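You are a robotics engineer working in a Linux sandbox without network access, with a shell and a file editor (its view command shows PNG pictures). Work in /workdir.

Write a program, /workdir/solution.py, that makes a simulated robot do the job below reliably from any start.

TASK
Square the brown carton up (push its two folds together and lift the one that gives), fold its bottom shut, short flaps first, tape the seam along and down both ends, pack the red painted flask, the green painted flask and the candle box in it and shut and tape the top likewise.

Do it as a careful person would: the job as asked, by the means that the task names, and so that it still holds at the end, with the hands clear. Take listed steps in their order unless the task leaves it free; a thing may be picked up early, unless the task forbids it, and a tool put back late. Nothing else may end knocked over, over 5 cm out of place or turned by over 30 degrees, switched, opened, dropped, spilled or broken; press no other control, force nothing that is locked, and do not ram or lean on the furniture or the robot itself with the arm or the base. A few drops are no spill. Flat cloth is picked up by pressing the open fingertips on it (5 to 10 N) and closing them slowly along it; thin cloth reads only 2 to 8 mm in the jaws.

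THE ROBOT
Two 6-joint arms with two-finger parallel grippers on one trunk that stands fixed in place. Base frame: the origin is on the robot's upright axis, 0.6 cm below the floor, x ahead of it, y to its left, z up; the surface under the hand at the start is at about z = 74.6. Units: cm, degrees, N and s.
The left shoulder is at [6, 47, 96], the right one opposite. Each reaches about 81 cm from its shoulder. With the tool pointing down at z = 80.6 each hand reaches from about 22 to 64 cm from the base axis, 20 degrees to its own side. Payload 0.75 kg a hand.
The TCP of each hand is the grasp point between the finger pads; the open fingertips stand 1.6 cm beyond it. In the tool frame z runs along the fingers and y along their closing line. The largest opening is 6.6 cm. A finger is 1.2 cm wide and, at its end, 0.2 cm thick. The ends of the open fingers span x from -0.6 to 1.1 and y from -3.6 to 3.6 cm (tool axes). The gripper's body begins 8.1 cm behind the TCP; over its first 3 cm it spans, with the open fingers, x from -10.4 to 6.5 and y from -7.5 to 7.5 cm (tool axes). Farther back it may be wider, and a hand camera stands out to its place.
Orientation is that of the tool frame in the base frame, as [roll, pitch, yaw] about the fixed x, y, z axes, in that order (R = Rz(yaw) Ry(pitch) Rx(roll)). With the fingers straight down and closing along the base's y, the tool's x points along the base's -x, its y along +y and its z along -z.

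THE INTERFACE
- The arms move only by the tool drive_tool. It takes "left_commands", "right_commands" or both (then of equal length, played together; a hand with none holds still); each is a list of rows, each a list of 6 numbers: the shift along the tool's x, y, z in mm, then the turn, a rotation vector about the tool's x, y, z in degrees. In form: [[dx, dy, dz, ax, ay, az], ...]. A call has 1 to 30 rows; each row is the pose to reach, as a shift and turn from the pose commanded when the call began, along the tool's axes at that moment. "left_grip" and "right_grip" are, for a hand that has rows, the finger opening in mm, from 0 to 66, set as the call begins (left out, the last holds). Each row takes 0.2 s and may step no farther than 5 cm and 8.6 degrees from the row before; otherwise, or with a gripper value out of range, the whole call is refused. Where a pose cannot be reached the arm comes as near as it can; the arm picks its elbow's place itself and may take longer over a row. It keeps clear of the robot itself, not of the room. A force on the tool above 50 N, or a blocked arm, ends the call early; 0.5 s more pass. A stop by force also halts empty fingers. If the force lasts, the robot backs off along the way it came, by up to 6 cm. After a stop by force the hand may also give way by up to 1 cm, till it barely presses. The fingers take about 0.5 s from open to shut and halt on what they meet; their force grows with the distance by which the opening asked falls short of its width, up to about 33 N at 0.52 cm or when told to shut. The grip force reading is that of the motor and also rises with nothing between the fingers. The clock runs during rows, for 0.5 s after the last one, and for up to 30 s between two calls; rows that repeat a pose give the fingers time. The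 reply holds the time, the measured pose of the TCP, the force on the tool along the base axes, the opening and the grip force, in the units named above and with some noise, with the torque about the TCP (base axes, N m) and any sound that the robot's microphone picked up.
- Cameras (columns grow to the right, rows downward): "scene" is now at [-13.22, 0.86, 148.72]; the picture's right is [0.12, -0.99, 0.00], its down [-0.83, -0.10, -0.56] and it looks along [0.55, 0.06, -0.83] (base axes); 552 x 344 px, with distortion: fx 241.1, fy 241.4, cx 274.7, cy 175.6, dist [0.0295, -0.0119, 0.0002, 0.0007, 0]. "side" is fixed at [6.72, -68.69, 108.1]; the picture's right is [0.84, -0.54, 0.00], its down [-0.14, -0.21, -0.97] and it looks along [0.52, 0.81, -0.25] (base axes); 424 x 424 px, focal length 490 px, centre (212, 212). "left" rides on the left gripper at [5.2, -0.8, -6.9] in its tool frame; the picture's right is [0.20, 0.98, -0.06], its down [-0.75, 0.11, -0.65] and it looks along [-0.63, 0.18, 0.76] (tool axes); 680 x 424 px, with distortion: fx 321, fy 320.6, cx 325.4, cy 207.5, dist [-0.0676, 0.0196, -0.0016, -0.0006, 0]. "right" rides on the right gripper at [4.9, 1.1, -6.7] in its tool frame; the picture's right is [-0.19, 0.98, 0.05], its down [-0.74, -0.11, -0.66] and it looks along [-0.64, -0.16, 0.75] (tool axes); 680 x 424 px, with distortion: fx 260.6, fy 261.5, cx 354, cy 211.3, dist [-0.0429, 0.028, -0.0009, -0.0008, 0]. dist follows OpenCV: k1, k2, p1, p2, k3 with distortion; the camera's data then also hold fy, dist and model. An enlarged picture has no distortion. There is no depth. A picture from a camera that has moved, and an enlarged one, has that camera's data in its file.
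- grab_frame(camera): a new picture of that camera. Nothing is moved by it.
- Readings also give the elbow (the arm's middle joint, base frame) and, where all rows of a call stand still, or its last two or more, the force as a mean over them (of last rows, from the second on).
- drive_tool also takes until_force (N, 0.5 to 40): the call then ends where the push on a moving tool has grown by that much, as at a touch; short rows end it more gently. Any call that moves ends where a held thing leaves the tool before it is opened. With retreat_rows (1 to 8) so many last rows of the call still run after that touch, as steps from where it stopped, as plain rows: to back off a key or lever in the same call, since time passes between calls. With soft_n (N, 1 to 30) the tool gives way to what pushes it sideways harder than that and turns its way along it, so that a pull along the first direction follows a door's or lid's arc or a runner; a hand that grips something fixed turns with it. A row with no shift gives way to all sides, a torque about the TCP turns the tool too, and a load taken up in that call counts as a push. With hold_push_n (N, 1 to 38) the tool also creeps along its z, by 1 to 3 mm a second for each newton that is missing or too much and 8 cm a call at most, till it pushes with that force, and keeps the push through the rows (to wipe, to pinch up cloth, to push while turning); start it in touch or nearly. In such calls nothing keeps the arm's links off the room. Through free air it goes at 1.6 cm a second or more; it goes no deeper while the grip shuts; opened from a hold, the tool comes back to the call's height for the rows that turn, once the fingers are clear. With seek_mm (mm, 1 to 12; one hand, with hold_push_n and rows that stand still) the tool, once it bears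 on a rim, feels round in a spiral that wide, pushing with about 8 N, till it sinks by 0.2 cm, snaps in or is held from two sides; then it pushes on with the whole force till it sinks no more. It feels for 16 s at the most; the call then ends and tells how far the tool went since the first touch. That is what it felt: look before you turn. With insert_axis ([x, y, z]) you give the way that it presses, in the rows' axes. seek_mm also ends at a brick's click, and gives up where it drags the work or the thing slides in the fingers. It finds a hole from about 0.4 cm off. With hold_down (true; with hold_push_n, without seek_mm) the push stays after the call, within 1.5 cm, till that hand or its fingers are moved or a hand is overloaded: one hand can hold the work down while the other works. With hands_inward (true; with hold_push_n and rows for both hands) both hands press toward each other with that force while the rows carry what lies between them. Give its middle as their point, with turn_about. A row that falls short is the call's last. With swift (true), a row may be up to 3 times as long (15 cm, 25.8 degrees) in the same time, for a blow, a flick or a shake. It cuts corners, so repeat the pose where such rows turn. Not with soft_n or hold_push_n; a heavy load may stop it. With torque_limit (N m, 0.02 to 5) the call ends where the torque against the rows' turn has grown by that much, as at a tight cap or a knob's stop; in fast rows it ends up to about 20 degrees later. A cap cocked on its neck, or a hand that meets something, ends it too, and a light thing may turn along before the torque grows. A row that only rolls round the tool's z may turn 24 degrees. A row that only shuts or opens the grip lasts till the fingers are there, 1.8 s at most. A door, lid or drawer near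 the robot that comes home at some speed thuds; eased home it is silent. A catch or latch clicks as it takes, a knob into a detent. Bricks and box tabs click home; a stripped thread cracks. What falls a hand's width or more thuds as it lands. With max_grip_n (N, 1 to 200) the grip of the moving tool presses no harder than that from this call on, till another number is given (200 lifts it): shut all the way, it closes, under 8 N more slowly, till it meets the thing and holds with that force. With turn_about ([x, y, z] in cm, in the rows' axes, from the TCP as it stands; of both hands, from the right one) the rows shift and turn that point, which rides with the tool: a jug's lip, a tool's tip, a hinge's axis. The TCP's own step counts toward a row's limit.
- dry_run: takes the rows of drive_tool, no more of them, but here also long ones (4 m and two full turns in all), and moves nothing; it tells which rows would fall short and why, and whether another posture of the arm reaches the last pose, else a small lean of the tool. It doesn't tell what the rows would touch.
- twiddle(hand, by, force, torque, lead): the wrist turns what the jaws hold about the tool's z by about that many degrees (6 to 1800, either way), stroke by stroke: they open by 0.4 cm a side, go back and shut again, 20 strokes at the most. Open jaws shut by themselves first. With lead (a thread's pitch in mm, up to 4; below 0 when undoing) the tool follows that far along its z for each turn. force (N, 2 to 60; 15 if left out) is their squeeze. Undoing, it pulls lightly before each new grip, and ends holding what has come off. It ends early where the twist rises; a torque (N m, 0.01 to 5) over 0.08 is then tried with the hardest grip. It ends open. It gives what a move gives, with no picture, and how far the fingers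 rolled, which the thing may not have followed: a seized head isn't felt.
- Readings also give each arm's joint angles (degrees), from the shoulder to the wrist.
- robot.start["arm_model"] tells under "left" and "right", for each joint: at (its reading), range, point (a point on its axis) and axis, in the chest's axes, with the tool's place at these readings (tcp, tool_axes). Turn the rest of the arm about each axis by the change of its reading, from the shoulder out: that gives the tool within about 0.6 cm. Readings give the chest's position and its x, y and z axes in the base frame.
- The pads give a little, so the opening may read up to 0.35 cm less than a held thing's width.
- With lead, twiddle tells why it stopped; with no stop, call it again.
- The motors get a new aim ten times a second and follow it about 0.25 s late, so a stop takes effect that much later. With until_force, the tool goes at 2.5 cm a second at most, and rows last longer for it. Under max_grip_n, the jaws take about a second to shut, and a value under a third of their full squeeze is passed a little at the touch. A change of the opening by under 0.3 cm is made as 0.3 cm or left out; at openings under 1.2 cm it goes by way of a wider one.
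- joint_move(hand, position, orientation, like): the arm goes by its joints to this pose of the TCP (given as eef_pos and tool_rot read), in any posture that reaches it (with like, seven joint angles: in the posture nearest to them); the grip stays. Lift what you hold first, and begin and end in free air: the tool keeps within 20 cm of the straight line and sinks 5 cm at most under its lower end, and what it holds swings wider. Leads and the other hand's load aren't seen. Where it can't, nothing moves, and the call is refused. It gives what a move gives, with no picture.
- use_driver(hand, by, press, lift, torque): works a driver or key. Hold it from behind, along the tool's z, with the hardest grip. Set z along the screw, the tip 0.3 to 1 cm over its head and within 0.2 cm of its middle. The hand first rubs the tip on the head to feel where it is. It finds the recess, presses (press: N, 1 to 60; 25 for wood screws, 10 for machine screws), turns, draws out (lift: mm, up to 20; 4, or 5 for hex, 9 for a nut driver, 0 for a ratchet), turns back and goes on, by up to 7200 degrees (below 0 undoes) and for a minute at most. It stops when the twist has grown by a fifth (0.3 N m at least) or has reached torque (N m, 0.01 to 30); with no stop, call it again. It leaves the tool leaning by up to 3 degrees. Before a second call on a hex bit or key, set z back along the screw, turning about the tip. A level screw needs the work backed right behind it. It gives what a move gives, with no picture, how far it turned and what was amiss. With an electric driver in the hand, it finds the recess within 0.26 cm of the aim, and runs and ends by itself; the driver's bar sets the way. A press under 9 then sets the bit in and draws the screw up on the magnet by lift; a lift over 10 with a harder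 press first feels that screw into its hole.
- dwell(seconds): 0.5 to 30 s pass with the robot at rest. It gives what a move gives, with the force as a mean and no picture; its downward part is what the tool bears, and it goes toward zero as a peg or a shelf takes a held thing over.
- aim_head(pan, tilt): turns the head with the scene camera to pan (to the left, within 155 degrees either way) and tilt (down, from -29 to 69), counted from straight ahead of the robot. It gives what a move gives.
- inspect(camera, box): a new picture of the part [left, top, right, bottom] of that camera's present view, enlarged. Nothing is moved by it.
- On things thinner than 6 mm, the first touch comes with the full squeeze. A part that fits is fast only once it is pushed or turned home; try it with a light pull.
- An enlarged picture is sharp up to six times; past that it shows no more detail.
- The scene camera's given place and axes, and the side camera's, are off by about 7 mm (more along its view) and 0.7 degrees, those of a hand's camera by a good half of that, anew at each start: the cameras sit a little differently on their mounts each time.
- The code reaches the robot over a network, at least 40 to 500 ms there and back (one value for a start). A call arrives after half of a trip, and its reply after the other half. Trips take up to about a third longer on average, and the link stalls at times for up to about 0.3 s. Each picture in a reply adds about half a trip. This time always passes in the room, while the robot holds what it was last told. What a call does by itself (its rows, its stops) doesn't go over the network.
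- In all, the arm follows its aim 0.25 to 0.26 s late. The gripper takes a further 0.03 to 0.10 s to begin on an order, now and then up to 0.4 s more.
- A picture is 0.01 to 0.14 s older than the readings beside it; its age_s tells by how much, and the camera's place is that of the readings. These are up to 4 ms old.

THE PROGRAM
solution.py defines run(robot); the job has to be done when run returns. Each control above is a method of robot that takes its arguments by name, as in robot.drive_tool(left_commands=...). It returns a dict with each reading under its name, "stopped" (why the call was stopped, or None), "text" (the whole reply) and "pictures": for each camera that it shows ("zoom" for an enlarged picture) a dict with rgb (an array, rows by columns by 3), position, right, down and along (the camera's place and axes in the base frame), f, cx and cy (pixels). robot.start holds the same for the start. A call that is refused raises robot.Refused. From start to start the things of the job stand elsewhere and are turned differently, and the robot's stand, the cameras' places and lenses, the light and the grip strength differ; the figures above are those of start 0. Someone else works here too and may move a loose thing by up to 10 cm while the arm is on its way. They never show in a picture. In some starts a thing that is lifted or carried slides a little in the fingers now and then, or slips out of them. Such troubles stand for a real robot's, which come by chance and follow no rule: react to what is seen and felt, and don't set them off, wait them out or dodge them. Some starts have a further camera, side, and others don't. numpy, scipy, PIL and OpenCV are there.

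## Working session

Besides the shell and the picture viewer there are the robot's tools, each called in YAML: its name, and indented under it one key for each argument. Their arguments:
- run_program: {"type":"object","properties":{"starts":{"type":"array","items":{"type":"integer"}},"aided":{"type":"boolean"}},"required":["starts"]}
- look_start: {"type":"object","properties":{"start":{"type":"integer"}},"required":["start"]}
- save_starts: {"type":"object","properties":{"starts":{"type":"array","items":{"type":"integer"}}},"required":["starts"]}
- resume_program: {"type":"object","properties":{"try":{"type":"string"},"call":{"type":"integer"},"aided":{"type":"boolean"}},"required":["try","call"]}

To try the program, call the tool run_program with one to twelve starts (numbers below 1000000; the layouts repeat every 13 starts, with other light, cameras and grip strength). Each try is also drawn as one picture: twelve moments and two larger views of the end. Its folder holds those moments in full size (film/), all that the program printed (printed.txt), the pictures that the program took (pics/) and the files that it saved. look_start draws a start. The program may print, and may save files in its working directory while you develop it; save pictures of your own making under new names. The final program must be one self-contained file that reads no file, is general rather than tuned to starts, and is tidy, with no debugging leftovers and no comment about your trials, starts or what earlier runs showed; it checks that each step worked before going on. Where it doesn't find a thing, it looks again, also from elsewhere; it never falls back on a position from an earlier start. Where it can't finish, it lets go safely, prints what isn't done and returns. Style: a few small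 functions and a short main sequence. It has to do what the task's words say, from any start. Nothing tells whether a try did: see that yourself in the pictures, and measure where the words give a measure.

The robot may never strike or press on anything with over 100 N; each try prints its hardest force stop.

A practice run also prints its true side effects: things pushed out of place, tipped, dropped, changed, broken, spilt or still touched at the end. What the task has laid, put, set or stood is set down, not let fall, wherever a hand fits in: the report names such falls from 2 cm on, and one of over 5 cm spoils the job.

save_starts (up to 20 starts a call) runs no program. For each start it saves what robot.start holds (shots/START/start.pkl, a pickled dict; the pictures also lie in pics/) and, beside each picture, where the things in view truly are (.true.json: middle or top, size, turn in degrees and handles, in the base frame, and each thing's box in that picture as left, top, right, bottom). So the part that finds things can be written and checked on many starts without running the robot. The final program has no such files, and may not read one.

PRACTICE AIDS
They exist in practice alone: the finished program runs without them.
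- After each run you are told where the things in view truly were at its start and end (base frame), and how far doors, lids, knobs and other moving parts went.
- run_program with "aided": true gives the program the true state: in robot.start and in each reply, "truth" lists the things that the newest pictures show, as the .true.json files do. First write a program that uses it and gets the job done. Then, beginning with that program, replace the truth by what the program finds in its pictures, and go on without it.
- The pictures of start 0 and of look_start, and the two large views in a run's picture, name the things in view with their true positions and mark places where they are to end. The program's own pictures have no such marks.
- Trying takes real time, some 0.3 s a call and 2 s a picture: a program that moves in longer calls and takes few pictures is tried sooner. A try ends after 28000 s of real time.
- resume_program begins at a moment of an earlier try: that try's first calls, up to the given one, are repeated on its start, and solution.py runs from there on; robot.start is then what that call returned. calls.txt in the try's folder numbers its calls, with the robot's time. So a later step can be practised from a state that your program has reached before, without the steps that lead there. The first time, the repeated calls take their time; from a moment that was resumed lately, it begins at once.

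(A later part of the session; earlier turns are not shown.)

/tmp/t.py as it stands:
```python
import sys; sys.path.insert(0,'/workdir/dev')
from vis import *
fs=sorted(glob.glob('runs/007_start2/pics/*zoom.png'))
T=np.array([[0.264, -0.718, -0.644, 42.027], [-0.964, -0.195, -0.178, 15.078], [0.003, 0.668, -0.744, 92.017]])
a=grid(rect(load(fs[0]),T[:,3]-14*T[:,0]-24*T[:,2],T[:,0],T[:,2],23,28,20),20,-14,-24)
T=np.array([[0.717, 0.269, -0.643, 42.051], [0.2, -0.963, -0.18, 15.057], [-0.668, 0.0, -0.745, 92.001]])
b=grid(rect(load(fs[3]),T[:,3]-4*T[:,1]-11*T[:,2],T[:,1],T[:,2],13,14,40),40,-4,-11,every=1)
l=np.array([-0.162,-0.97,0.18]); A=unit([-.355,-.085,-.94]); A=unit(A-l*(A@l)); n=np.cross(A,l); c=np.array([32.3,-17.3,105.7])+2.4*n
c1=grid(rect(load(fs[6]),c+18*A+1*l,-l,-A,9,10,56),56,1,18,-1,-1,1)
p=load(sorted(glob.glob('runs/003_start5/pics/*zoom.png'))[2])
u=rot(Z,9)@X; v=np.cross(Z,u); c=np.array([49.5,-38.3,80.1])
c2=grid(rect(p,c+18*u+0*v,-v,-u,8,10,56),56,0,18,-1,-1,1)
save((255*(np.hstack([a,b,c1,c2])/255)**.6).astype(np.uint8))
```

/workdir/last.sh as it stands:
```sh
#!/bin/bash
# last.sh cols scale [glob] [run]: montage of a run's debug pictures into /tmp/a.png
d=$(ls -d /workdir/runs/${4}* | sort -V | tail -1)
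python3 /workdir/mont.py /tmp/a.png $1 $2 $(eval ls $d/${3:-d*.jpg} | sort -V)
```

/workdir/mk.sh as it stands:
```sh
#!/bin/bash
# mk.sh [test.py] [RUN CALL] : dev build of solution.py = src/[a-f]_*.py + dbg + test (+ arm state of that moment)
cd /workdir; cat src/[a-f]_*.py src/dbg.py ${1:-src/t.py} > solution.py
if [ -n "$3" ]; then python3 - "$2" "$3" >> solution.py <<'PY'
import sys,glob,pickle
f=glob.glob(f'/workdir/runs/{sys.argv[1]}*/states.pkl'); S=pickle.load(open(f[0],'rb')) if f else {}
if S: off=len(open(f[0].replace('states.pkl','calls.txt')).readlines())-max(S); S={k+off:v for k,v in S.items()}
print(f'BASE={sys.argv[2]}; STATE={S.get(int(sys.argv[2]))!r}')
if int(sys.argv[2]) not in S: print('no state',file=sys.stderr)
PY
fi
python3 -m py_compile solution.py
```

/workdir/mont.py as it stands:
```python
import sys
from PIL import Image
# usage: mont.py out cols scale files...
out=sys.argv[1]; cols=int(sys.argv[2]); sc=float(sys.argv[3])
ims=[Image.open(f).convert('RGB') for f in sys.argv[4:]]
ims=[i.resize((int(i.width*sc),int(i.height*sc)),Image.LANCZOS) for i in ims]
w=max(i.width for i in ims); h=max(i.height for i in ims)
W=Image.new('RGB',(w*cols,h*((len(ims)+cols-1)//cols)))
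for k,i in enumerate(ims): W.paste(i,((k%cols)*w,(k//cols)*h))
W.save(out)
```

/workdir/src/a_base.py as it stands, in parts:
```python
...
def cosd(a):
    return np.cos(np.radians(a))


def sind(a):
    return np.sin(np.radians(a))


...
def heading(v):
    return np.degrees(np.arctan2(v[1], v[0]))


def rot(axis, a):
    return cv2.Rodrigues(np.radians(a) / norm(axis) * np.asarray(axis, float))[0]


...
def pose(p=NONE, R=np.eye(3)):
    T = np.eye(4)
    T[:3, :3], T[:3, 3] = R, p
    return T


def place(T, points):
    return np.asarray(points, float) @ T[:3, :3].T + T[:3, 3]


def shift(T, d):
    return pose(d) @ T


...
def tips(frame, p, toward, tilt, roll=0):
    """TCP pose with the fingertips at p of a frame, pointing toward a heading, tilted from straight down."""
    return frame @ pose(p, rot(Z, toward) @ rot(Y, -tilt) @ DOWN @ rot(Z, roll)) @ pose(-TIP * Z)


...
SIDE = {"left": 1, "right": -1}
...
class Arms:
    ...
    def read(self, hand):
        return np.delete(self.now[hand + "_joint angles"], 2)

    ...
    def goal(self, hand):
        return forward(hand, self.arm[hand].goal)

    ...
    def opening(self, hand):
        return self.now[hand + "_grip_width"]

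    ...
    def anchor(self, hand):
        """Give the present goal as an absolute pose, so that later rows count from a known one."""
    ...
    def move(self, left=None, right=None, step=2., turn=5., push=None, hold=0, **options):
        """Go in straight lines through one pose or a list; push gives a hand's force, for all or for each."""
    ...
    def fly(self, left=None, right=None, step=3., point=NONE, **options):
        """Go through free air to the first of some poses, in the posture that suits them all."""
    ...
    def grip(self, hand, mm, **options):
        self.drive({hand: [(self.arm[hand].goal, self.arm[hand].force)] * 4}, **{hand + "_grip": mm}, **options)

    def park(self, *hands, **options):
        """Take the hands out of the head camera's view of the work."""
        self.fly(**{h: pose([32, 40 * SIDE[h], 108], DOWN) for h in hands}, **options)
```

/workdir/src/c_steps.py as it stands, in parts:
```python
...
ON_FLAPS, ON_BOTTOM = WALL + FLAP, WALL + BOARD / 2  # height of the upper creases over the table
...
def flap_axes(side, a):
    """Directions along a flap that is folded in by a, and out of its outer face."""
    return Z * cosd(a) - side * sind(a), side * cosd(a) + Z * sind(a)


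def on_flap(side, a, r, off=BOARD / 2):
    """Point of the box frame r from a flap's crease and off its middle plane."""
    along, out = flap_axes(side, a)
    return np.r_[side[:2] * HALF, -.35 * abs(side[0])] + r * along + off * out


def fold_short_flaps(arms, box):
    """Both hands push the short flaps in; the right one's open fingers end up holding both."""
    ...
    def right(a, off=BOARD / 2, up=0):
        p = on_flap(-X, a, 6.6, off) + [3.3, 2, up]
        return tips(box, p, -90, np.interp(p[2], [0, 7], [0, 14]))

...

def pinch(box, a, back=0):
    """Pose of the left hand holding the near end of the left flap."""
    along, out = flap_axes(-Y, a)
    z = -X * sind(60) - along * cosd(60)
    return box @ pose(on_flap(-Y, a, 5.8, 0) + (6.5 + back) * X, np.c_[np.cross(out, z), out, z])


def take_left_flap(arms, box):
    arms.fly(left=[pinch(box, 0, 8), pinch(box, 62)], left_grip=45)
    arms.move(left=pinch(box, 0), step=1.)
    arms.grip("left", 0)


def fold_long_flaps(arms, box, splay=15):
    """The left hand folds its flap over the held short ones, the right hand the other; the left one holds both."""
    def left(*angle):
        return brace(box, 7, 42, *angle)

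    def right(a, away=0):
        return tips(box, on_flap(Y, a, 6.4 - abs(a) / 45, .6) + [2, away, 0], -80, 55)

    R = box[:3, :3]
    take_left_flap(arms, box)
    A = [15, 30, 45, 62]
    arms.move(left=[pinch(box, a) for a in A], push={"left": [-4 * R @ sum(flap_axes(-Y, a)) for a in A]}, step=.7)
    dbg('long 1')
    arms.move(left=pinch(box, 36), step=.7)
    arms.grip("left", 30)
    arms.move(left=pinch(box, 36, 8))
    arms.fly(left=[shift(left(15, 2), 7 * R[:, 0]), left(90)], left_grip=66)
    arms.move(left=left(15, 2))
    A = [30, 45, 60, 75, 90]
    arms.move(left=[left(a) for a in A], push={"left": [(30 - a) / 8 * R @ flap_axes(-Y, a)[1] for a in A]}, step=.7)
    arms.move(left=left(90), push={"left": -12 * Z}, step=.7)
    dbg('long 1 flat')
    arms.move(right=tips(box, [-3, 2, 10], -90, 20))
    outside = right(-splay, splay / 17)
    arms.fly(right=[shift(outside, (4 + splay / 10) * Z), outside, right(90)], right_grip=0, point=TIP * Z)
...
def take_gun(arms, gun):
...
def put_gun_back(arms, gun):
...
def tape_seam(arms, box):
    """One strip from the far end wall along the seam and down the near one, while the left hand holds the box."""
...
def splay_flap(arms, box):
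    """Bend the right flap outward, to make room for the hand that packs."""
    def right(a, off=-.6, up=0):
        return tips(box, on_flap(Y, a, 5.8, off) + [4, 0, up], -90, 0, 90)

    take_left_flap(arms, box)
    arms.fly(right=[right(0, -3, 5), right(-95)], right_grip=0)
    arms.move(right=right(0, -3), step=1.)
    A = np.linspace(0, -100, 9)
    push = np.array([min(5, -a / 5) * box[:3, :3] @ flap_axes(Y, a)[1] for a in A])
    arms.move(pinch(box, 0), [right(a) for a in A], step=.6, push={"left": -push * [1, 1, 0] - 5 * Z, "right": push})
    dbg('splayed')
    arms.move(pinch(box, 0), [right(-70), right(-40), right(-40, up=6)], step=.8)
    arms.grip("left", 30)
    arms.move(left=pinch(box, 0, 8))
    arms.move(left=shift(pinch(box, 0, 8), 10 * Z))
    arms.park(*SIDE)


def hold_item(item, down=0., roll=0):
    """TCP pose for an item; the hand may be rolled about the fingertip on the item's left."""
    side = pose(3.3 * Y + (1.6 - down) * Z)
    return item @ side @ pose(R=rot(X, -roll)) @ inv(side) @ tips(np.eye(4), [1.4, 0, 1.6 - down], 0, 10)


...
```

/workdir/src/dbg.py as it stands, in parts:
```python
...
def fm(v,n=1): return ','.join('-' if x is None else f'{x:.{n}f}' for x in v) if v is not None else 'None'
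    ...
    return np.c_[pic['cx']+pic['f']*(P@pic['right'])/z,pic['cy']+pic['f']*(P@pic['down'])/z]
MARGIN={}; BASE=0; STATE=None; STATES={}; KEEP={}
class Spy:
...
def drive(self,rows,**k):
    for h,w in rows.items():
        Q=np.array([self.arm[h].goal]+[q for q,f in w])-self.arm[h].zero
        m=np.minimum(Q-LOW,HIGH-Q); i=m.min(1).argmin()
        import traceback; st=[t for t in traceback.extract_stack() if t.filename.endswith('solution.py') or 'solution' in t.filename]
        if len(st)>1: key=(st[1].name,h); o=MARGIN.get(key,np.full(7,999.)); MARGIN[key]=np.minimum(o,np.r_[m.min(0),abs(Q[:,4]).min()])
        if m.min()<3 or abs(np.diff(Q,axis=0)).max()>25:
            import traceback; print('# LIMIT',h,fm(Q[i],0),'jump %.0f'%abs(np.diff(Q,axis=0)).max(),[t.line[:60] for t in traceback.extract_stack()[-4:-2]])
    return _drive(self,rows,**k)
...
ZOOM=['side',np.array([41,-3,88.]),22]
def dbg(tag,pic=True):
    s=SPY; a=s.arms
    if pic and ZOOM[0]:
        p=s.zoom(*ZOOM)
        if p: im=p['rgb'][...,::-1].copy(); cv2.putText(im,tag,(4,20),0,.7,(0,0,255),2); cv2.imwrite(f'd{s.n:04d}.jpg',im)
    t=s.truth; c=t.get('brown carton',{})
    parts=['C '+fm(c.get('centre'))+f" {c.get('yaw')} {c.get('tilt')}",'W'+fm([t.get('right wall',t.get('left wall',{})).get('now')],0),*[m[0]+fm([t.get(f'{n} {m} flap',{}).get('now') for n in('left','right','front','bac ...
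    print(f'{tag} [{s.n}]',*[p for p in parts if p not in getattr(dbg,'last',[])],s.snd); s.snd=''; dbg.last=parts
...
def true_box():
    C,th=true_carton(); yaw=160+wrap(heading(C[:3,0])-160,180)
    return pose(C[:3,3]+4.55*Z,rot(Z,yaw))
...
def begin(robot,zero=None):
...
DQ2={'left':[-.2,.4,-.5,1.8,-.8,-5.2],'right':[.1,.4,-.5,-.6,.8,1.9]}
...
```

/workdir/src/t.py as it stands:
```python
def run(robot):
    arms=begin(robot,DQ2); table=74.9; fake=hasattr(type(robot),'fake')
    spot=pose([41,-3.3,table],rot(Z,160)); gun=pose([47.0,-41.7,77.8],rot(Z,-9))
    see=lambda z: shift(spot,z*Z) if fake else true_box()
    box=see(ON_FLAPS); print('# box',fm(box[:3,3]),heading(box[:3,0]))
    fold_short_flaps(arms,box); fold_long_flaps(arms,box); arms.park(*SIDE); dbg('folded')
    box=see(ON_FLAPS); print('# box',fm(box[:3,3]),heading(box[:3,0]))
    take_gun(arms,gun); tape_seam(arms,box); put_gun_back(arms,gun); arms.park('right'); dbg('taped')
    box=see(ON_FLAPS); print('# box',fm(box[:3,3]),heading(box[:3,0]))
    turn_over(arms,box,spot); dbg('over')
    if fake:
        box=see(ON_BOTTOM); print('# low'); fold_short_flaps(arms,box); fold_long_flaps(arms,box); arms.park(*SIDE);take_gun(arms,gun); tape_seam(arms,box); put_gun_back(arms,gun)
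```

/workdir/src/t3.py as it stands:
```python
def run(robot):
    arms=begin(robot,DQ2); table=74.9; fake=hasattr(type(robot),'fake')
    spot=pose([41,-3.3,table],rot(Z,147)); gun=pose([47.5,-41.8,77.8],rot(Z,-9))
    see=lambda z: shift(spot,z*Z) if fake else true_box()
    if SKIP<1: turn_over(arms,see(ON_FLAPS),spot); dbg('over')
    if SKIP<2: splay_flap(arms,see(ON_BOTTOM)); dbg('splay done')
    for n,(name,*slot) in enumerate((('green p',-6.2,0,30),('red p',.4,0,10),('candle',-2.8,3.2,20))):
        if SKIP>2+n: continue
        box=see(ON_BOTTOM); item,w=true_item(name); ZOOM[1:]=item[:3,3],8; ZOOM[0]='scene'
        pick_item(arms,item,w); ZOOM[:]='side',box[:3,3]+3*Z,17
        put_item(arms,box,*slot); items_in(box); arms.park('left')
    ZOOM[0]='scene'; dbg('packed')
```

resume_program:
  try: "059_start2"
  call: 181
  aided: true

```text
start 2: the program ran to its end; ended at 598 s after 107 calls; force stops 0; side effects: none; picture: runs/060_start2/film.png
truly, at the start (base frame, cm): brown carton middle [45.2, -2.1, 75.1], turned -90.0 degrees; red painted flask middle [49.3, 22.9, 77.1], turned 73.0 degrees; brown carton inside top [41.2, -2.1, 82.8], turned -90.0 degrees; green painted flask middle [41.1, 27.8, 77.1], turned -84.0 degrees; candle box middle [57.5, 23.0, 77.0], turned -122.0 degrees; order tray middle [49.0, 24.3, 75.8], turned -99.0 degrees; brown carton back bottom flap middle [36.7, -17.1, 76.0], turned to 0.0 degrees (shut 90.0, open 0.0); brown carton front bottom flap middle [36.8, -2.1, 75.1], turned to 0.0 degrees (shut 90.0, open 0.0); brown carton left bottom flap middle [37.2, 0.4, 75.8], turned to 0.0 degrees (shut 90.0, open 0.0); brown carton right bottom flap middle [37.1, -19.6, 75.4], turned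 to -0.0 degrees (shut 90.0, open 0.0); brown carton back wall middle [45.1, -17.1, 76.0], turned to 178.0 degrees (shut 90.0, open 0.0); brown carton left wall middle [45.2, 0.4, 75.8], turned to 2.0 degrees (shut 90.0, open 0.0); brown carton back top flap middle [53.5, -17.2, 76.0], turned to 0.0 degrees (shut 90.0, open 0.0); brown carton left top flap middle [53.2, 0.3, 75.8], turned to 0.0 degrees (shut 90.0, open 0.0); brown carton front top flap middle [53.6, -2.2, 75.1], turned to 0.0 degrees (shut 90.0, open 0.0); checked cloth middle [71.2, 49.9, 77.0], its own corners [[78.0, 49.3, 78.0], [76.5, 41.9, 75.1], [77.1, 43.8, 77.8], [67.5, 60.9, 75.0]], 22% lying open
truly, at the end (base frame, cm): brown carton middle [39.3, -3.0, 79.7], turned -20.0 degrees; red painted flask middle [49.4, 22.9, 77.1], turned 73.0 degrees; brown carton inside top [36.7, -10.2, 75.7], turned -20.0 degrees; green painted flask middle [42.9, -12.0, 77.3], turned 71.0 degrees; candle box middle [38.1, -9.2, 77.6], turned 71.0 degrees; brown carton back top flap middle [34.6, -17.6, 88.1], turned to 0.4 degrees (shut 90.0, open 0.0); red tape gun middle [47.4, -41.7, 77.8], turned -9.0 degrees; brown carton back wall middle [34.6, -17.6, 79.7], turned to 92.1 degrees (shut 90.0, open 0.0); brown carton right top flap middle [46.5, -13.7, 87.7], turned to 0.0 degrees (shut 90.0, open 0.0); brown carton left top flap middle [27.3, -6.8, 87.7], turned to -1.5 degrees (shut 90.0, open 0.0); brown carton right wall middle [46.5, -13.8, 79.7], turned to 87.9 degrees (shut 90.0, open 0.0); brown carton back bottom flap middle [35.9, -14.0, 75.1], turned to 90.2 degrees (shut 90.0, open 0.0); order tray middle [49.1, 24.3, 75.8], turned -99.0 degrees; brown carton front top flap middle [39.3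, -2.9, 88.1], turned to -0.8 degrees (shut 90.0, open 0.0); brown carton left wall middle [27.4, -6.8, 79.7], turned to 87.9 degrees (shut 90.0, open 0.0); brown carton right bottom flap middle [42.9, -12.6, 75.5], turned to 89.8 degrees (shut 90.0, open 0.0)
truly, parts that move: brown carton back bottom flap turns from 90 (shut) to 0 (open) degrees: 0 at the start, 0 to 90.3 on the way, 90.2 at the end; brown carton front bottom flap turns from 90 (shut) to 0 (open) degrees: 0 at the start, 0 to 90.3 on the way, 90.2 at the end; brown carton left bottom flap turns from 90 (shut) to 0 (open) degrees: 0 at the start, 0 to 90 on the way, 89.8 at the end; brown carton right bottom flap turns from 90 (shut) to 0 (open) degrees: -0 at the start, -0 to 90 on the way, 89.8 at the end; brown carton back wall turns from 90 (shut) to 0 (open) degrees: 178 at the start, 92.1 to 178 on the way, 92.1 at the end; brown carton left wall turns from 90 (shut) to 0 (open) degrees: 2 at the start, 2 to 87.9 on the way, 87.9 at the end; brown carton back top flap turns from 90 (shut) to 0 (open) degrees: 0 at the start, -2.3 to 0.4 on the way, 0.4 at the end; brown carton left top flap turns from 90 (shut) to 0 (open) degrees: 0 at the start, -1.8 to 0.1 on the way, -1.5 at the end
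232] C 39.4,-3.7,80.1 -18.0 92 l-0.5,-0.5,3.2 
# LIMIT left 63,77,14,-16,62,-39 jump 0 ["put_item(arms,box,*slot); items_in(box); arms.park('left')", 'arms.grip("left", min(66, 10 * arms.opening("left") + 9))']
# LIMIT left 63,77,14,-16,62,-39 jump 7 ["put_item(arms,box,*slot); items_in(box); arms.park('left')", 'arms.move(left=way[-1] @ pose(-3.2 * Z), step=.7)']
# LIMIT left 66,68,14,-17,71,-38 jump 14 ["put_item(arms,box,*slot); items_in(box); arms.park('left')", 'arms.move(left=way[2::-1])']
out [236] C 39.4,-3.3,79.7 -19.0 90 t-1,0,0,0 l-0.1,0.3,1.6 
  items red -0.9,-36.0,-7.1 1 0; gre -6.1,-0.6,-6.9 0 0; can -8.6,-38.6,-7.2 -14 0;
nudged [245] l-0.2,0.4,2.0 
gripped 0.0 [248] l-0.3,0.3,2.0 
lifted 0.0 [250] l0.0,0.3,2.2 
# LIMIT left 66,64,23,-17,67,-38 jump 5 ["put_item(arms,box,*slot); items_in(box); arms.park('left')", 'arms.move(left=way[1:3], step=1., turn=3.)']
half in [254] l-0.2,0.2,1.9 
# LIMIT left 63,70,14,-6,78,-41 jump 5 ["put_item(arms,box,*slot); items_in(box); arms.park('left')", 'arms.move(left=way[3:], step=.7, turn=3.)']
down [256] C 39.3,-3.3,79.7 -19.0 90 t-2,0,-1,0 l0.1,0.1,3.0 
# LIMIT left 63,75,14,-1,78,-42 jump 0 ["put_item(arms,box,*slot); items_in(box); arms.park('left')", 'arms.grip("left", min(66, 10 * arms.opening("left") + 9))']
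# LIMIT left 63,75,14,-1,78,-42 jump 2 ["put_item(arms,box,*slot); items_in(box); arms.park('left')", 'arms.move(left=way[-1] @ pose(-3.2 * Z), step=.7)']
# LIMIT left 63,70,19,-1,78,-42 jump 9 ["put_item(arms,box,*slot); items_in(box); arms.park('left')", 'arms.move(left=way[2::-1])']
out [260] C 39.3,-3.0,79.7 -20.0 90 l0.0,0.3,1.7 
  items red -0.8,-35.8,-7.1 2 0; gre -5.9,-0.6,-6.9 -0 0; can -8.5,-38.4,-7.2 -13 0;
nudged [269] b-,90,90,90 l-0.2,0.4,2.0 
gripped 4.43 [272] l-0.2,0.4,1.9 
lifted 4.43 [274] l-0.1,0.1,2.0 
half in [278] b90,90,90,90 l-0.1,0.3,1.8 
# LIMIT left 63,72,14,-8,74,-43 jump 7 ["put_item(arms,box,*slot); items_in(box); arms.park('left')", 'arms.move(left=way[3:], step=.7, turn=3.)']
down [280] l-0.2,0.2,2.4 
# LIMIT left 63,72,16,-8,72,-43 jump 0 ["put_item(arms,box,*slot); items_in(box); arms.park('left')", 'arms.grip("left", min(66, 10 * arms.opening("left") + 9))']
# LIMIT left 63,72,16,-8,72,-43 jump 6 ["put_item(arms,box,*slot); items_in(box); arms.park('left')", 'arms.move(left=way[-1] @ pose(-3.2 * Z), step=.7)']
out [284] l-0.1,0.4,1.7 r-0.2,-0.0,0.2 
  items red -0.4,-35.4,-7.1 3 0; gre -6.2,-0.4,-6.9 1 0; can -0.7,-1.4,-6.6 1 90;
packed [288] l-0.3,0.4,2.3
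```

```bash
cd /workdir && grep -v LIMIT runs/060_start2/printed.txt | head -12 | cut -c1-170; ./last.sh 5 .6 'd0{18,19,20,21,22,23}*.jpg'
```

```text
lift [191] C 45.2,3.5,93.6 143.0 85 W88 b90,90,90,90 t0,0,1,0 l-0.3,-0.0,-0.9 r-0.6,0.7,0.8  
down [195] C 44.3,3.9,80.0 -36.0 89 l0.1,-0.1,-0.3 r-1.2,1.2,0.5 
over [199] C 43.3,3.7,79.7 -29.0 90 l-0.1,0.0,0.1 r-0.0,0.0,-0.1 
splayed [208] C 39.4,-3.6,79.7 -18.0 90 t-1,0,1,-1 l-0.3,0.1,-1.3 r-0.3,-0.3,-0.8 
splay done [214] l0.1,-0.2,-0.1 r-0.2,-0.0,0.1 
nudged [220] l-0.1,-0.1,-0.3 
gripped 5.69 [223] l0.0,0.0,-0.2 
lifted 5.69 [225] l-0.0,-0.0,-0.2 
half in [230] l-0.1,0.2,-0.9 
  TXT left hand out of reach, approached as far as the arm can: row 11 (row 11: joint 2 at its end (1 is at the shoulder); short by 0.7 cm and 0.0 degrees)
down [232] C 39.4,-3.7,80.1 -18.0 92 l-0.5,-0.5,3.2 
out [236] C 39.4,-3.3,79.7 -19.0 90 t-1,0,0,0 l-0.1,0.3,1.6 ls: cannot access '/workdir/runs/060_start2/d018*.jpg': No such file or directory
```

View /tmp/a.png

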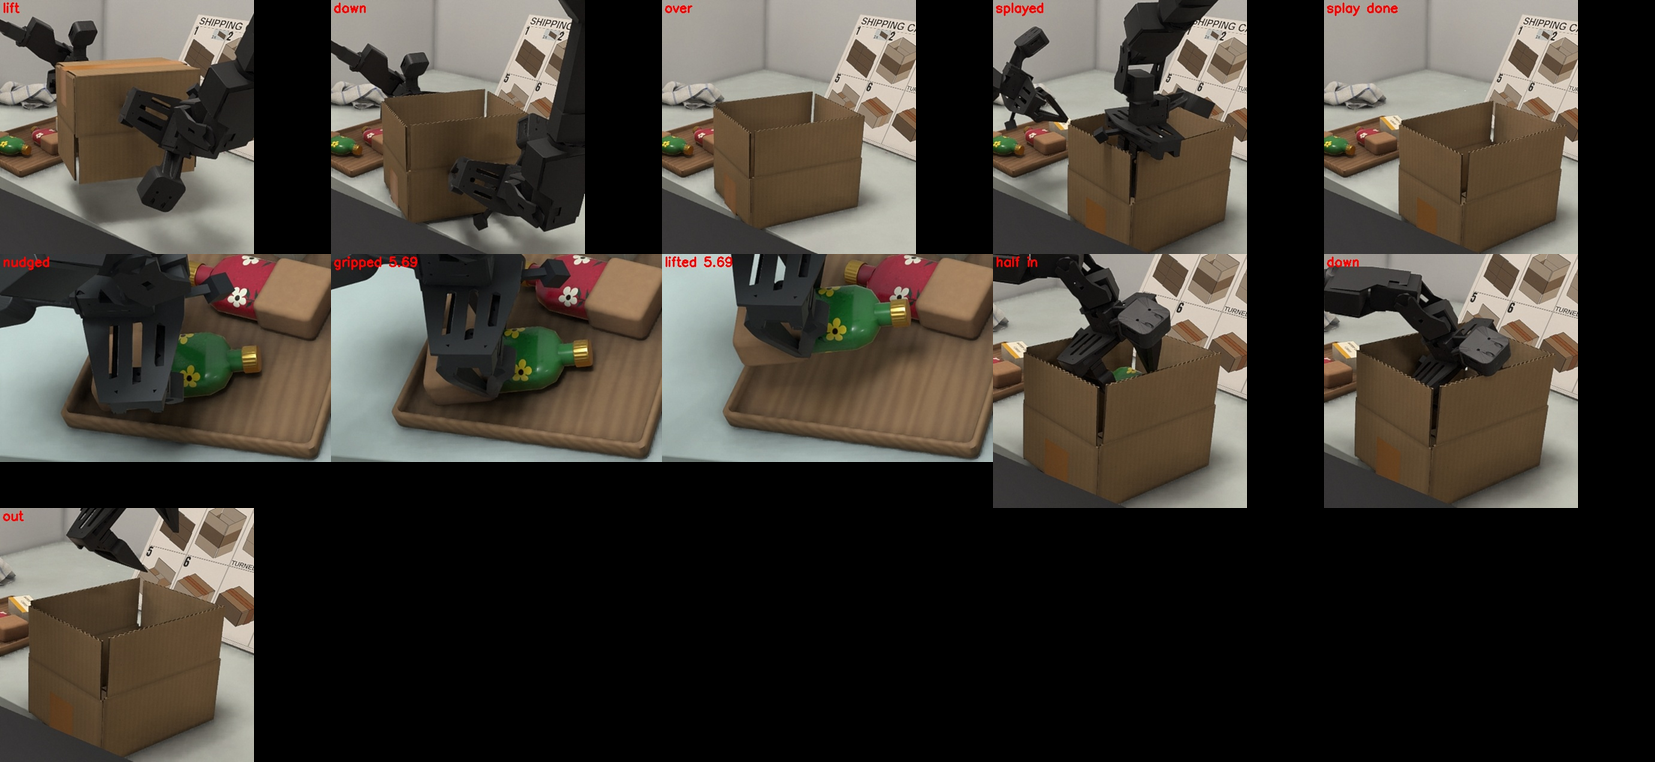

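```bash
cd /workdir && python3 - <<'EOF'
s=open('src/c_steps.py').read()
s=s.replace('''    A = np.linspace(0, -100, 9)
    push = np.array([min(5, -a / 5) * box[:3, :3] @ flap_axes(Y, a)[1] for a in A])
    arms.move(pinch(box, 0), [right(a) for a in A], step=.6, push={"left": -push * [1, 1, 0] - 5 * Z, "right": push})
    dbg('splayed')
''','''    dbg(f'ready {arms.opening("left")}')
    for A in np.linspace(0, -100, 10).reshape(5,2):
      push = np.array([min(5, -a / 5) * box[:3, :3] @ flap_axes(Y, a)[1] for a in A])
      arms.move(pinch(box, 0), [right(a) for a in A], step=.6, push={"left": -push * [1, 1, 0] - 5 * Z, "right": push})
      dbg(f'splayed {A[-1]:.0f}')
''')
open('src/c_steps.py','w').write(s)
t=open('src/t3.py').read()
open('src/t4.py','w').write('SKIP=1\n'+t.replace("dbg('splay done')","dbg('splay done'); return"))
EOF
./mk.sh src/t4.py 060 199
```

```text
(no output)
```

resume_program:
  try: "060_start2"
  call: 199
  aided: true

```text
start 2: the program ran to its end; ended at 470 s after 25 calls; force stops 0; side effects: none; picture: runs/061_start2/film.png
truly, at the start (base frame, cm): brown carton middle [45.2, -2.1, 75.1], turned -90.0 degrees; red painted flask middle [49.3, 22.9, 77.1], turned 73.0 degrees; brown carton inside top [41.2, -2.1, 82.8], turned -90.0 degrees; green painted flask middle [41.1, 27.8, 77.1], turned -84.0 degrees; candle box middle [57.5, 23.0, 77.0], turned -122.0 degrees; order tray middle [49.0, 24.3, 75.8], turned -99.0 degrees; brown carton back bottom flap middle [36.7, -17.1, 76.0], turned to 0.0 degrees (shut 90.0, open 0.0); brown carton front bottom flap middle [36.8, -2.1, 75.1], turned to 0.0 degrees (shut 90.0, open 0.0); brown carton left bottom flap middle [37.2, 0.4, 75.8], turned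 to 0.0 degrees (shut 90.0, open 0.0); brown carton right bottom flap middle [37.1, -19.6, 75.4], turned to -0.0 degrees (shut 90.0, open 0.0); brown carton back wall middle [45.1, -17.1, 76.0], turned to 178.0 degrees (shut 90.0, open 0.0); brown carton left wall middle [45.2, 0.4, 75.8], turned to 2.0 degrees (shut 90.0, open 0.0); brown carton back top flap middle [53.5, -17.2, 76.0], turned to 0.0 degrees (shut 90.0, open 0.0); brown carton left top flap middle [53.2, 0.3, 75.8], turned to 0.0 degrees (shut 90.0, open 0.0); brown carton front top flap middle [53.6, -2.2, 75.1], turned to 0.0 degrees (shut 90.0, open 0.0); checked cloth middle [71.2, 49.9, 77.0], its own corners [[78.0, 49.3, 78.0], [76.5, 41.9, 75.1], [77.1, 43.8, 77.8], [67.5, 60.9, 75.0]], 22% lying open
truly, at the end (base frame, cm): brown carton middle [39.7, -3.7, 79.7], turned -19.0 degrees; red painted flask middle [49.3, 22.9, 77.1], turned 73.0 degrees; brown carton inside top [37.2, -10.9, 75.7], turned -19.0 degrees; green painted flask middle [41.1, 27.8, 77.1], turned -84.0 degrees; candle box middle [57.5, 23.0, 77.0], turned -122.0 degrees; brown carton back top flap middle [35.1, -18.4, 88.1], turned to -1.3 degrees (shut 90.0, open 0.0); red tape gun middle [47.4, -41.7, 77.8], turned -9.0 degrees; brown carton back wall middle [35.2, -18.3, 79.7], turned to 92.1 degrees (shut 90.0, open 0.0); brown carton right top flap middle [47.1, -14.3, 87.7], turned to 0.0 degrees (shut 90.0, open 0.0); brown carton left top flap middle [27.7, -7.7, 87.7], turned to -1.4 degrees (shut 90.0, open 0.0); order tray middle [49.0, 24.3, 75.8], turned -99.0 degrees; brown carton right wall middle [47.1, -14.3, 79.7], turned to 87.9 degrees (shut 90.0, open 0.0); brown carton back bottom flap middle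 [36.4, -14.7, 75.1], turned to 90.2 degrees (shut 90.0, open 0.0); brown carton front top flap middle [39.7, -3.7, 88.1], turned to 1.1 degrees (shut 90.0, open 0.0); brown carton left wall middle [27.8, -7.7, 79.7], turned to 87.9 degrees (shut 90.0, open 0.0); brown carton right bottom flap middle [43.4, -13.2, 75.5], turned to 89.9 degrees (shut 90.0, open 0.0)
truly, parts that move: brown carton back bottom flap turns from 90 (shut) to 0 (open) degrees: 0 at the start, 0 to 90.3 on the way, 90.2 at the end; brown carton front bottom flap turns from 90 (shut) to 0 (open) degrees: 0 at the start, 0 to 90.3 on the way, 90.2 at the end; brown carton left bottom flap turns from 90 (shut) to 0 (open) degrees: 0 at the start, 0 to 90 on the way, 89.9 at the end; brown carton right bottom flap turns from 90 (shut) to 0 (open) degrees: -0 at the start, -0 to 90 on the way, 89.9 at the end; brown carton back wall turns from 90 (shut) to 0 (open) degrees: 178 at the start, 92.1 to 178 on the way, 92.1 at the end; brown carton left wall turns from 90 (shut) to 0 (open) degrees: 2 at the start, 2 to 87.9 on the way, 87.9 at the end; brown carton back top flap turns from 90 (shut) to 0 (open) degrees: 0 at the start, -1.3 to 0 on the way, -1.3 at the end; brown carton left top flap turns from 90 (shut) to 0 (open) degrees: 0 at the start, -1.4 to 0.6 on the way, -1.4 at the end
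ready 0.0 [208] C 48.5,1.1,79.8 -40.0 91 W88 b90,90,90,90 t0,0,1,-1 l0.0,-0.2,-0.1 r-0.1,-0.1,0.0  
splayed -11 [210] C 45.6,-0.1,79.7 -32.0 90 t1,0,1,-1 l0.3,0.3,-0.9 r-0.3,-0.2,-0.2 
splayed -33 [212] C 42.7,-0.6,79.7 -23.0 90 l0.9,0.9,-0.9 r-0.4,-0.5,-0.7 
splayed -56 [214] C 40.3,-1.5,79.7 -16.0 90 l1.0,0.9,-1.0 r-0.4,-0.5,-0.6 
splayed -78 [216] C 39.9,-3.1,79.9 -16.0 90 t-1,0,1,-1 l0.3,0.3,-1.0 r-0.3,-0.4,-0.6 
splayed -100 [218] C 39.7,-3.6,79.7 -19.0 90 l-0.3,-0.0,-1.1 r-0.3,-0.3,-0.8 
splay done [224] C 39.7,-3.7,79.7 -19.0 90 l0.2,-0.2,-0.1 r-0.4,0.2,-0.1
```

```bash
cd /workdir && ./last.sh 4 .7
```

```text
(no output)
```

View /tmp/a.png

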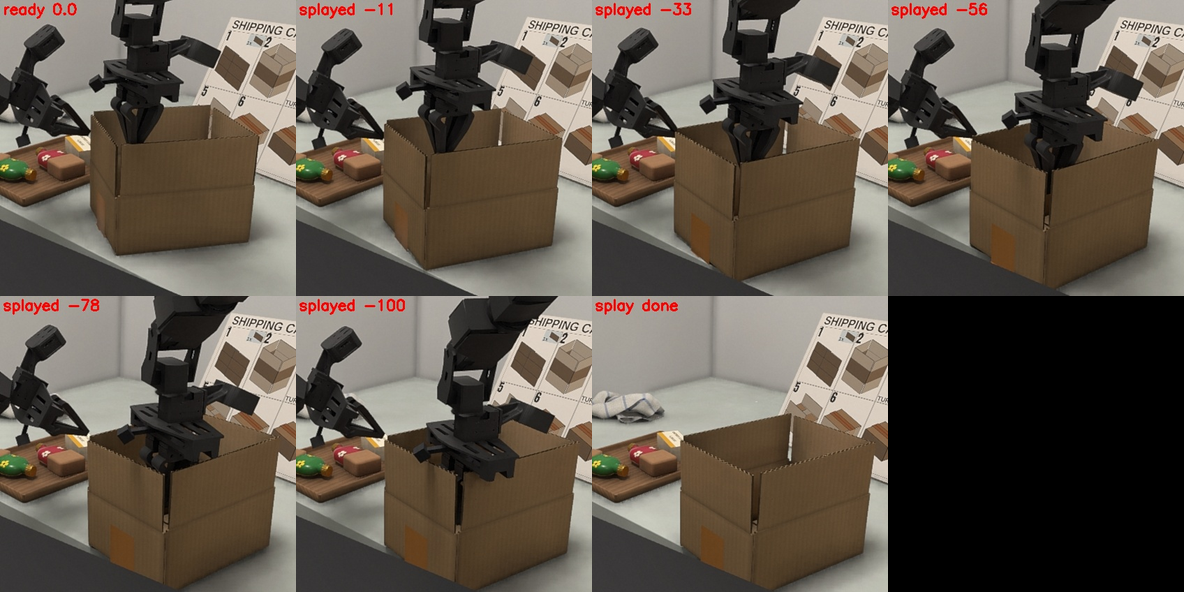

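```bash
cd /workdir && python3 - <<'EOF'
s=open('src/c_steps.py').read()
a=s.index('def pinch('); b=s.index('def fold_long_flaps')
s=s[:a]+'''def pinch(box, a, s=6.5, slant=60):
    """Pose of the left hand holding the left flap, leaning toward the near end."""
    along, out = flap_axes(-Y, a)
    z = -X * sind(slant) - along * cosd(slant)
    return box @ pose(on_flap(-Y, a, 5.8, 0) + s * X, np.c_[np.cross(out, z), out, z])


def take_flap(arms, hand, way):
    """Pinch a flap at the first of some poses."""
    arms.fly(**{hand: [way[0] @ pose(-8 * Z), *way], hand + "_grip": 45})
    arms.move(**{hand: way[0]}, step=1.)
    arms.grip(hand, 0)
    dbg(f'pinch {arms.opening(hand)}', False)


def leave_flap(arms, hand):
    arms.grip(hand, 30)
    arms.move(**{hand: arms.goal(hand) @ pose(-8 * Z)})


'''+s[b:]
s=s.replace('''    take_left_flap(arms, box)
    A = [15''','''    take_flap(arms, "left", [pinch(box, 0), pinch(box, 62)])
    A = [15''').replace('''    arms.grip("left", 30)
    arms.move(left=pinch(box, 36, 8))
''','''    leave_flap(arms, "left")
''')
a=s.index('    take_left_flap(arms, box)\n    arms.fly(right=[right(0, -3'); b=s.index('def hold_item')
s=s[:a]+'''    hold = pinch(box, 0, 3, 30)
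    take_flap(arms, "left", [hold])
    arms.fly(right=[right(0, -3, 5), right(-95)], right_grip=0)
    arms.move(right=right(0, -3), step=1.)
    for A in np.linspace(0, -100, 10).reshape(2,5):
      push = np.array([min(5, -a / 5) * box[:3, :3] @ flap_axes(Y, a)[1] for a in A])
      arms.move(hold, [right(a) for a in A], step=.6, push={"left": -push * [1, 1, 0] - 5 * Z, "right": push})
      dbg(f'splayed {A[-1]:.0f}')
    arms.move(hold, [right(-70), right(-40), right(-40, up=6)], step=.8)
    leave_flap(arms, "left")
    arms.park(*SIDE)


'''+s[b:]
s=s.replace("on_flap(Y, a, 5.8, off) + [4, 0, up]","on_flap(Y, a, 5.8, off) + [3, 0, up]")
open('src/c_steps.py','w').write(s)
t=open('src/t3.py').read()
open('src/t4.py','w').write('SKIP=1\n'+t)
d=open('src/dbg.py').read()
d=d.replace("import traceback; print('# LIMIT',h,fm(Q[i],0),'jump %.0f'%abs(np.diff(Q,axis=0)).max(),[t.line[:60] for t in traceback.extract_stack()[-4:-2]])","""
            if (st[1].name,h) not in LIM: LIM.add((st[1].name,h)); print('# LIMIT',h,fm(Q[i],0),'jump %.0f'%abs(np.diff(Q,axis=0)).max(),st[1].name,st[1].line[:60])""".lstrip()).replace("MARGIN={};","LIM=set(); MARGIN={};")
open('src/dbg.py','w').write(d)
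EOF
./mk.sh src/t4.py 060 199; python3 fake.py
```

```text
(no output)
```

resume_program:
  try: "060_start2"
  call: 199
  aided: true

```text
start 2: the program ran to its end; ended at 594 s after 89 calls; force stops 0; side effects: none; picture: runs/062_start2/film.png
truly, at the start (base frame, cm): brown carton middle [45.2, -2.1, 75.1], turned -90.0 degrees; red painted flask middle [49.3, 22.9, 77.1], turned 73.0 degrees; brown carton inside top [41.2, -2.1, 82.8], turned -90.0 degrees; green painted flask middle [41.1, 27.8, 77.1], turned -84.0 degrees; candle box middle [57.5, 23.0, 77.0], turned -122.0 degrees; order tray middle [49.0, 24.3, 75.8], turned -99.0 degrees; brown carton back bottom flap middle [36.7, -17.1, 76.0], turned to 0.0 degrees (shut 90.0, open 0.0); brown carton front bottom flap middle [36.8, -2.1, 75.1], turned to 0.0 degrees (shut 90.0, open 0.0); brown carton left bottom flap middle [37.2, 0.4, 75.8], turned to 0.0 degrees (shut 90.0, open 0.0); brown carton right bottom flap middle [37.1, -19.6, 75.4], turned to -0.0 degrees (shut 90.0, open 0.0); brown carton back wall middle [45.1, -17.1, 76.0], turned to 178.0 degrees (shut 90.0, open 0.0); brown carton left wall middle [45.2, 0.4, 75.8], turned to 2.0 degrees (shut 90.0, open 0.0); brown carton back top flap middle [53.5, -17.2, 76.0], turned to 0.0 degrees (shut 90.0, open 0.0); brown carton left top flap middle [53.2, 0.3, 75.8], turned to 0.0 degrees (shut 90.0, open 0.0); brown carton front top flap middle [53.6, -2.2, 75.1], turned to 0.0 degrees (shut 90.0, open 0.0); checked cloth middle [71.2, 49.9, 77.0], its own corners [[78.0, 49.3, 78.0], [76.5, 41.9, 75.1], [77.1, 43.8, 77.8], [67.5, 60.9, 75.0]], 22% lying open
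truly, at the end (base frame, cm): brown carton middle [43.3, 3.6, 79.7], turned -30.0 degrees; red painted flask middle [39.1, -2.8, 77.1], turned 65.0 degrees; green painted flask middle [45.5, -5.5, 77.3], turned 61.0 degrees; candle box middle [42.2, -3.4, 80.3], turned 57.0 degrees; brown carton back top flap middle [34.7, -12.5, 86.6], turned to -50.9 degrees (shut 90.0, open 0.0); red tape gun middle [47.4, -41.7, 77.8], turned -9.0 degrees; order tray middle [48.9, 24.4, 75.8], turned -99.0 degrees; brown carton right top flap middle [48.6, -8.2, 87.7], turned to 0.0 degrees (shut 90.0, open 0.0); brown carton back wall middle [36.1, -10.0, 79.7], turned to 92.1 degrees (shut 90.0, open 0.0); brown carton front top flap middle [43.3, 3.7, 88.1], turned to -0.4 degrees (shut 90.0, open 0.0); brown carton left top flap middle [30.8, 1.9, 87.7], turned to -1.4 degrees (shut 90.0, open 0.0)
truly, parts that move: brown carton back bottom flap turns from 90 (shut) to 0 (open) degrees: 0 at the start, 0 to 90.2 on the way, 90.1 at the end; brown carton front bottom flap turns from 90 (shut) to 0 (open) degrees: 0 at the start, 0 to 90.2 on the way, 90.1 at the end; brown carton left bottom flap turns from 90 (shut) to 0 (open) degrees: 0 at the start, 0 to 89.8 on the way, 89.8 at the end; brown carton right bottom flap turns from 90 (shut) to 0 (open) degrees: -0 at the start, -0 to 89.9 on the way, 89.8 at the end; brown carton back wall turns from 90 (shut) to 0 (open) degrees: 178 at the start, 92.1 to 178 on the way, 92.1 at the end; brown carton left wall turns from 90 (shut) to 0 (open) degrees: 2 at the start, 2 to 87.9 on the way, 87.9 at the end; brown carton back top flap turns from 90 (shut) to 0 (open) degrees: 0 at the start, -99.8 to 0 on the way, -50.9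 at the end; brown carton left top flap turns from 90 (shut) to 0 (open) degrees: 0 at the start, -2.5 to 0 on the way, -1.4 at the end
pinch 0.25 [204] C 43.4,3.7,79.7 -29.0 90 W88 b-,90,90,90 t0,0,0,0 l0.1,-0.2,0.0 r-0.0,0.0,-0.1  
splayed -44 [209] C 43.3,3.5,79.7 -29.0 90 t0,0,-2,-42 l0.1,-0.3,-0.1 r-0.4,-0.1,-0.3 
splayed -100 [211] t0,0,-1,-100 l0.0,-0.4,-0.0 r-0.2,0.1,-0.4 
splay done [216] C 43.5,3.5,79.7 -29.0 90 t0,0,0,-51 l-0.1,0.0,0.3 r-0.1,0.2,0.1 
nudged [222] l-0.1,-0.1,-0.2 r-0.1,0.1,0.2 
gripped 5.69 [225] l0.1,0.2,-0.4 
lifted 5.69 [227] l-0.0,0.0,-0.2 
half in [232] l0.0,0.2,-0.5 
down [234] C 43.5,3.4,79.7 -29.0 90 l0.0,0.3,-0.3 
out [238] C 43.5,3.5,79.7 -29.0 90 l0.0,0.0,-0.4 
  items red 4.8,-27.6,-7.1 12 0; gre -6.2,-0.9,-6.9 1 0; can -2.3,-31.6,-7.2 -3 0;
nudged [246] b90,90,90,90 l-0.0,0.1,-0.4 
gripped 5.69 [249] l-0.2,-0.0,-0.3 
lifted 5.69 [251] l-0.1,-0.1,-0.4 
half in [255] l-0.2,0.1,-0.5 
down [257] t-2,0,0,-51 l-0.0,0.1,-0.3 
out [261] C 43.3,3.6,79.7 -30.0 90 t-1,0,0,-51 l0.3,0.1,-0.4 
  items red 1.0,-0.1,-7.1 4 4; gre -5.9,-0.8,-6.9 0 0; can -2.3,-31.6,-7.2 -3 0;
nudged [269] b90,90,90,- l-0.1,0.2,-0.3 
gripped 4.43 [272] l-0.2,0.2,-0.4 
lifted 4.43 [274] l-0.2,-0.0,-0.4 
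half in [279] b90,90,90,90 l-0.1,0.1,-0.4 
down [281] l-0.2,-0.0,-0.4 
out [285] l0.1,-0.0,-0.5 
  items red 0.7,-0.0,-7.1 5 4; gre -6.2,-0.9,-6.9 1 0; can -2.3,-1.1,-3.9 -3 7;
packed [288] l-0.3,0.0,-0.1
```

```bash
cd /workdir && ./last.sh 6 .55
```

```text
(no output)
```

View /tmp/a.png

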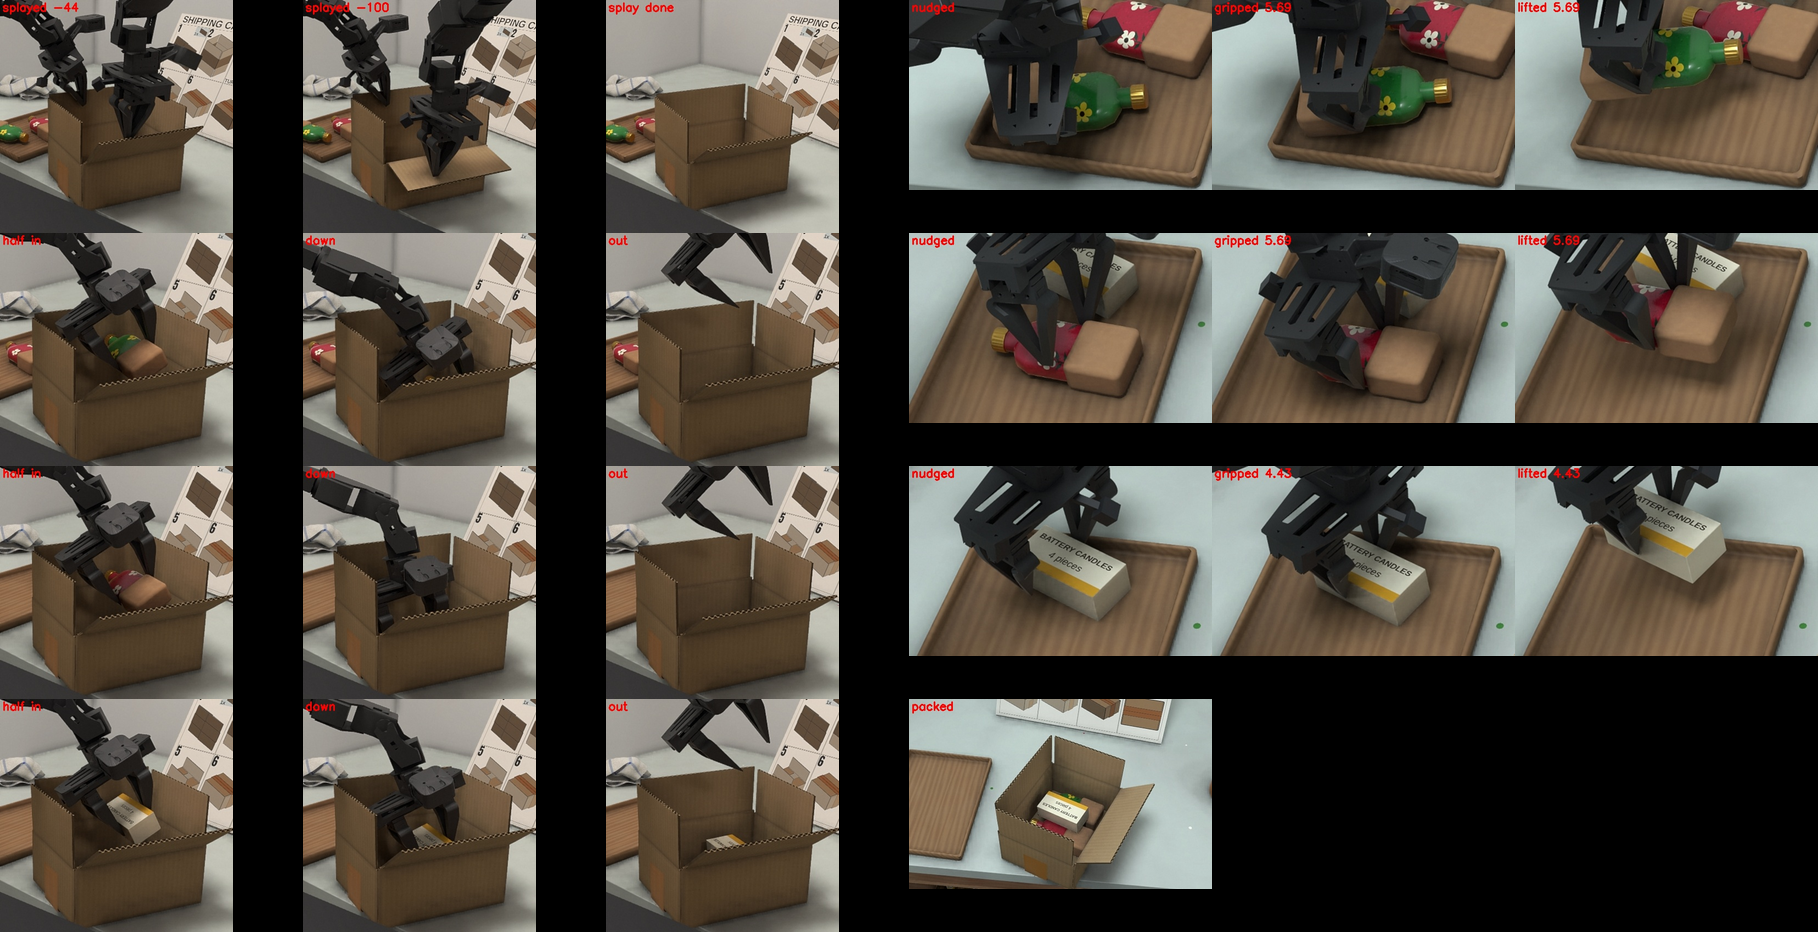

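```bash
cd /workdir
cat > src/t5.py <<'EOF'
def run(robot):
    arms=begin(robot,DQ2); table=74.9; fake=hasattr(type(robot),'fake')
    spot=pose([39.5,-3.1,table],rot(Z,150)); gun=pose([47.4,-41.7,77.8],rot(Z,-9))
    see=lambda z: shift(spot,z*Z) if fake else true_box()
    box=see(ON_BOTTOM); print('# box',fm(box[:3,3]),heading(box[:3,0])); ZOOM[1:]=box[:3,3]+3*Z,19
    fold_short_flaps(arms,box); fold_long_flaps(arms,box,70); arms.park('right'); dbg('folded')
    box=see(ON_BOTTOM); print('# box',fm(box[:3,3]),heading(box[:3,0]))
    take_gun(arms,gun); tape_seam(arms,box); put_gun_back(arms,gun); arms.park('right'); dbg('taped')
    ZOOM[:]='scene',box[:3,3],14; dbg('taped')
    arms.fly(right=tips(box,[-15,14,6],-40,20))
    ZOOM[:]='right',place(box,[-10,0,-2]),9; dbg('back'); arms.park('right')
EOF
./mk.sh src/t5.py 062 288; python3 fake.py
```

```text
["take_gun(arms,gun); tape_seam(arms,box); put_gun_back(arms,gun); arms.park('right'); dbg('taped')", 'felt = roll_tape(arms, felt, -X, (-end, foot, back), (-end, .4, back))', 'raise Failed("the tape did not stick")'] Failed('the tape did not stick')
# box 39.5,-3.1,84.2 150.0
# box 39.5,-3.1,84.2 150.0
```

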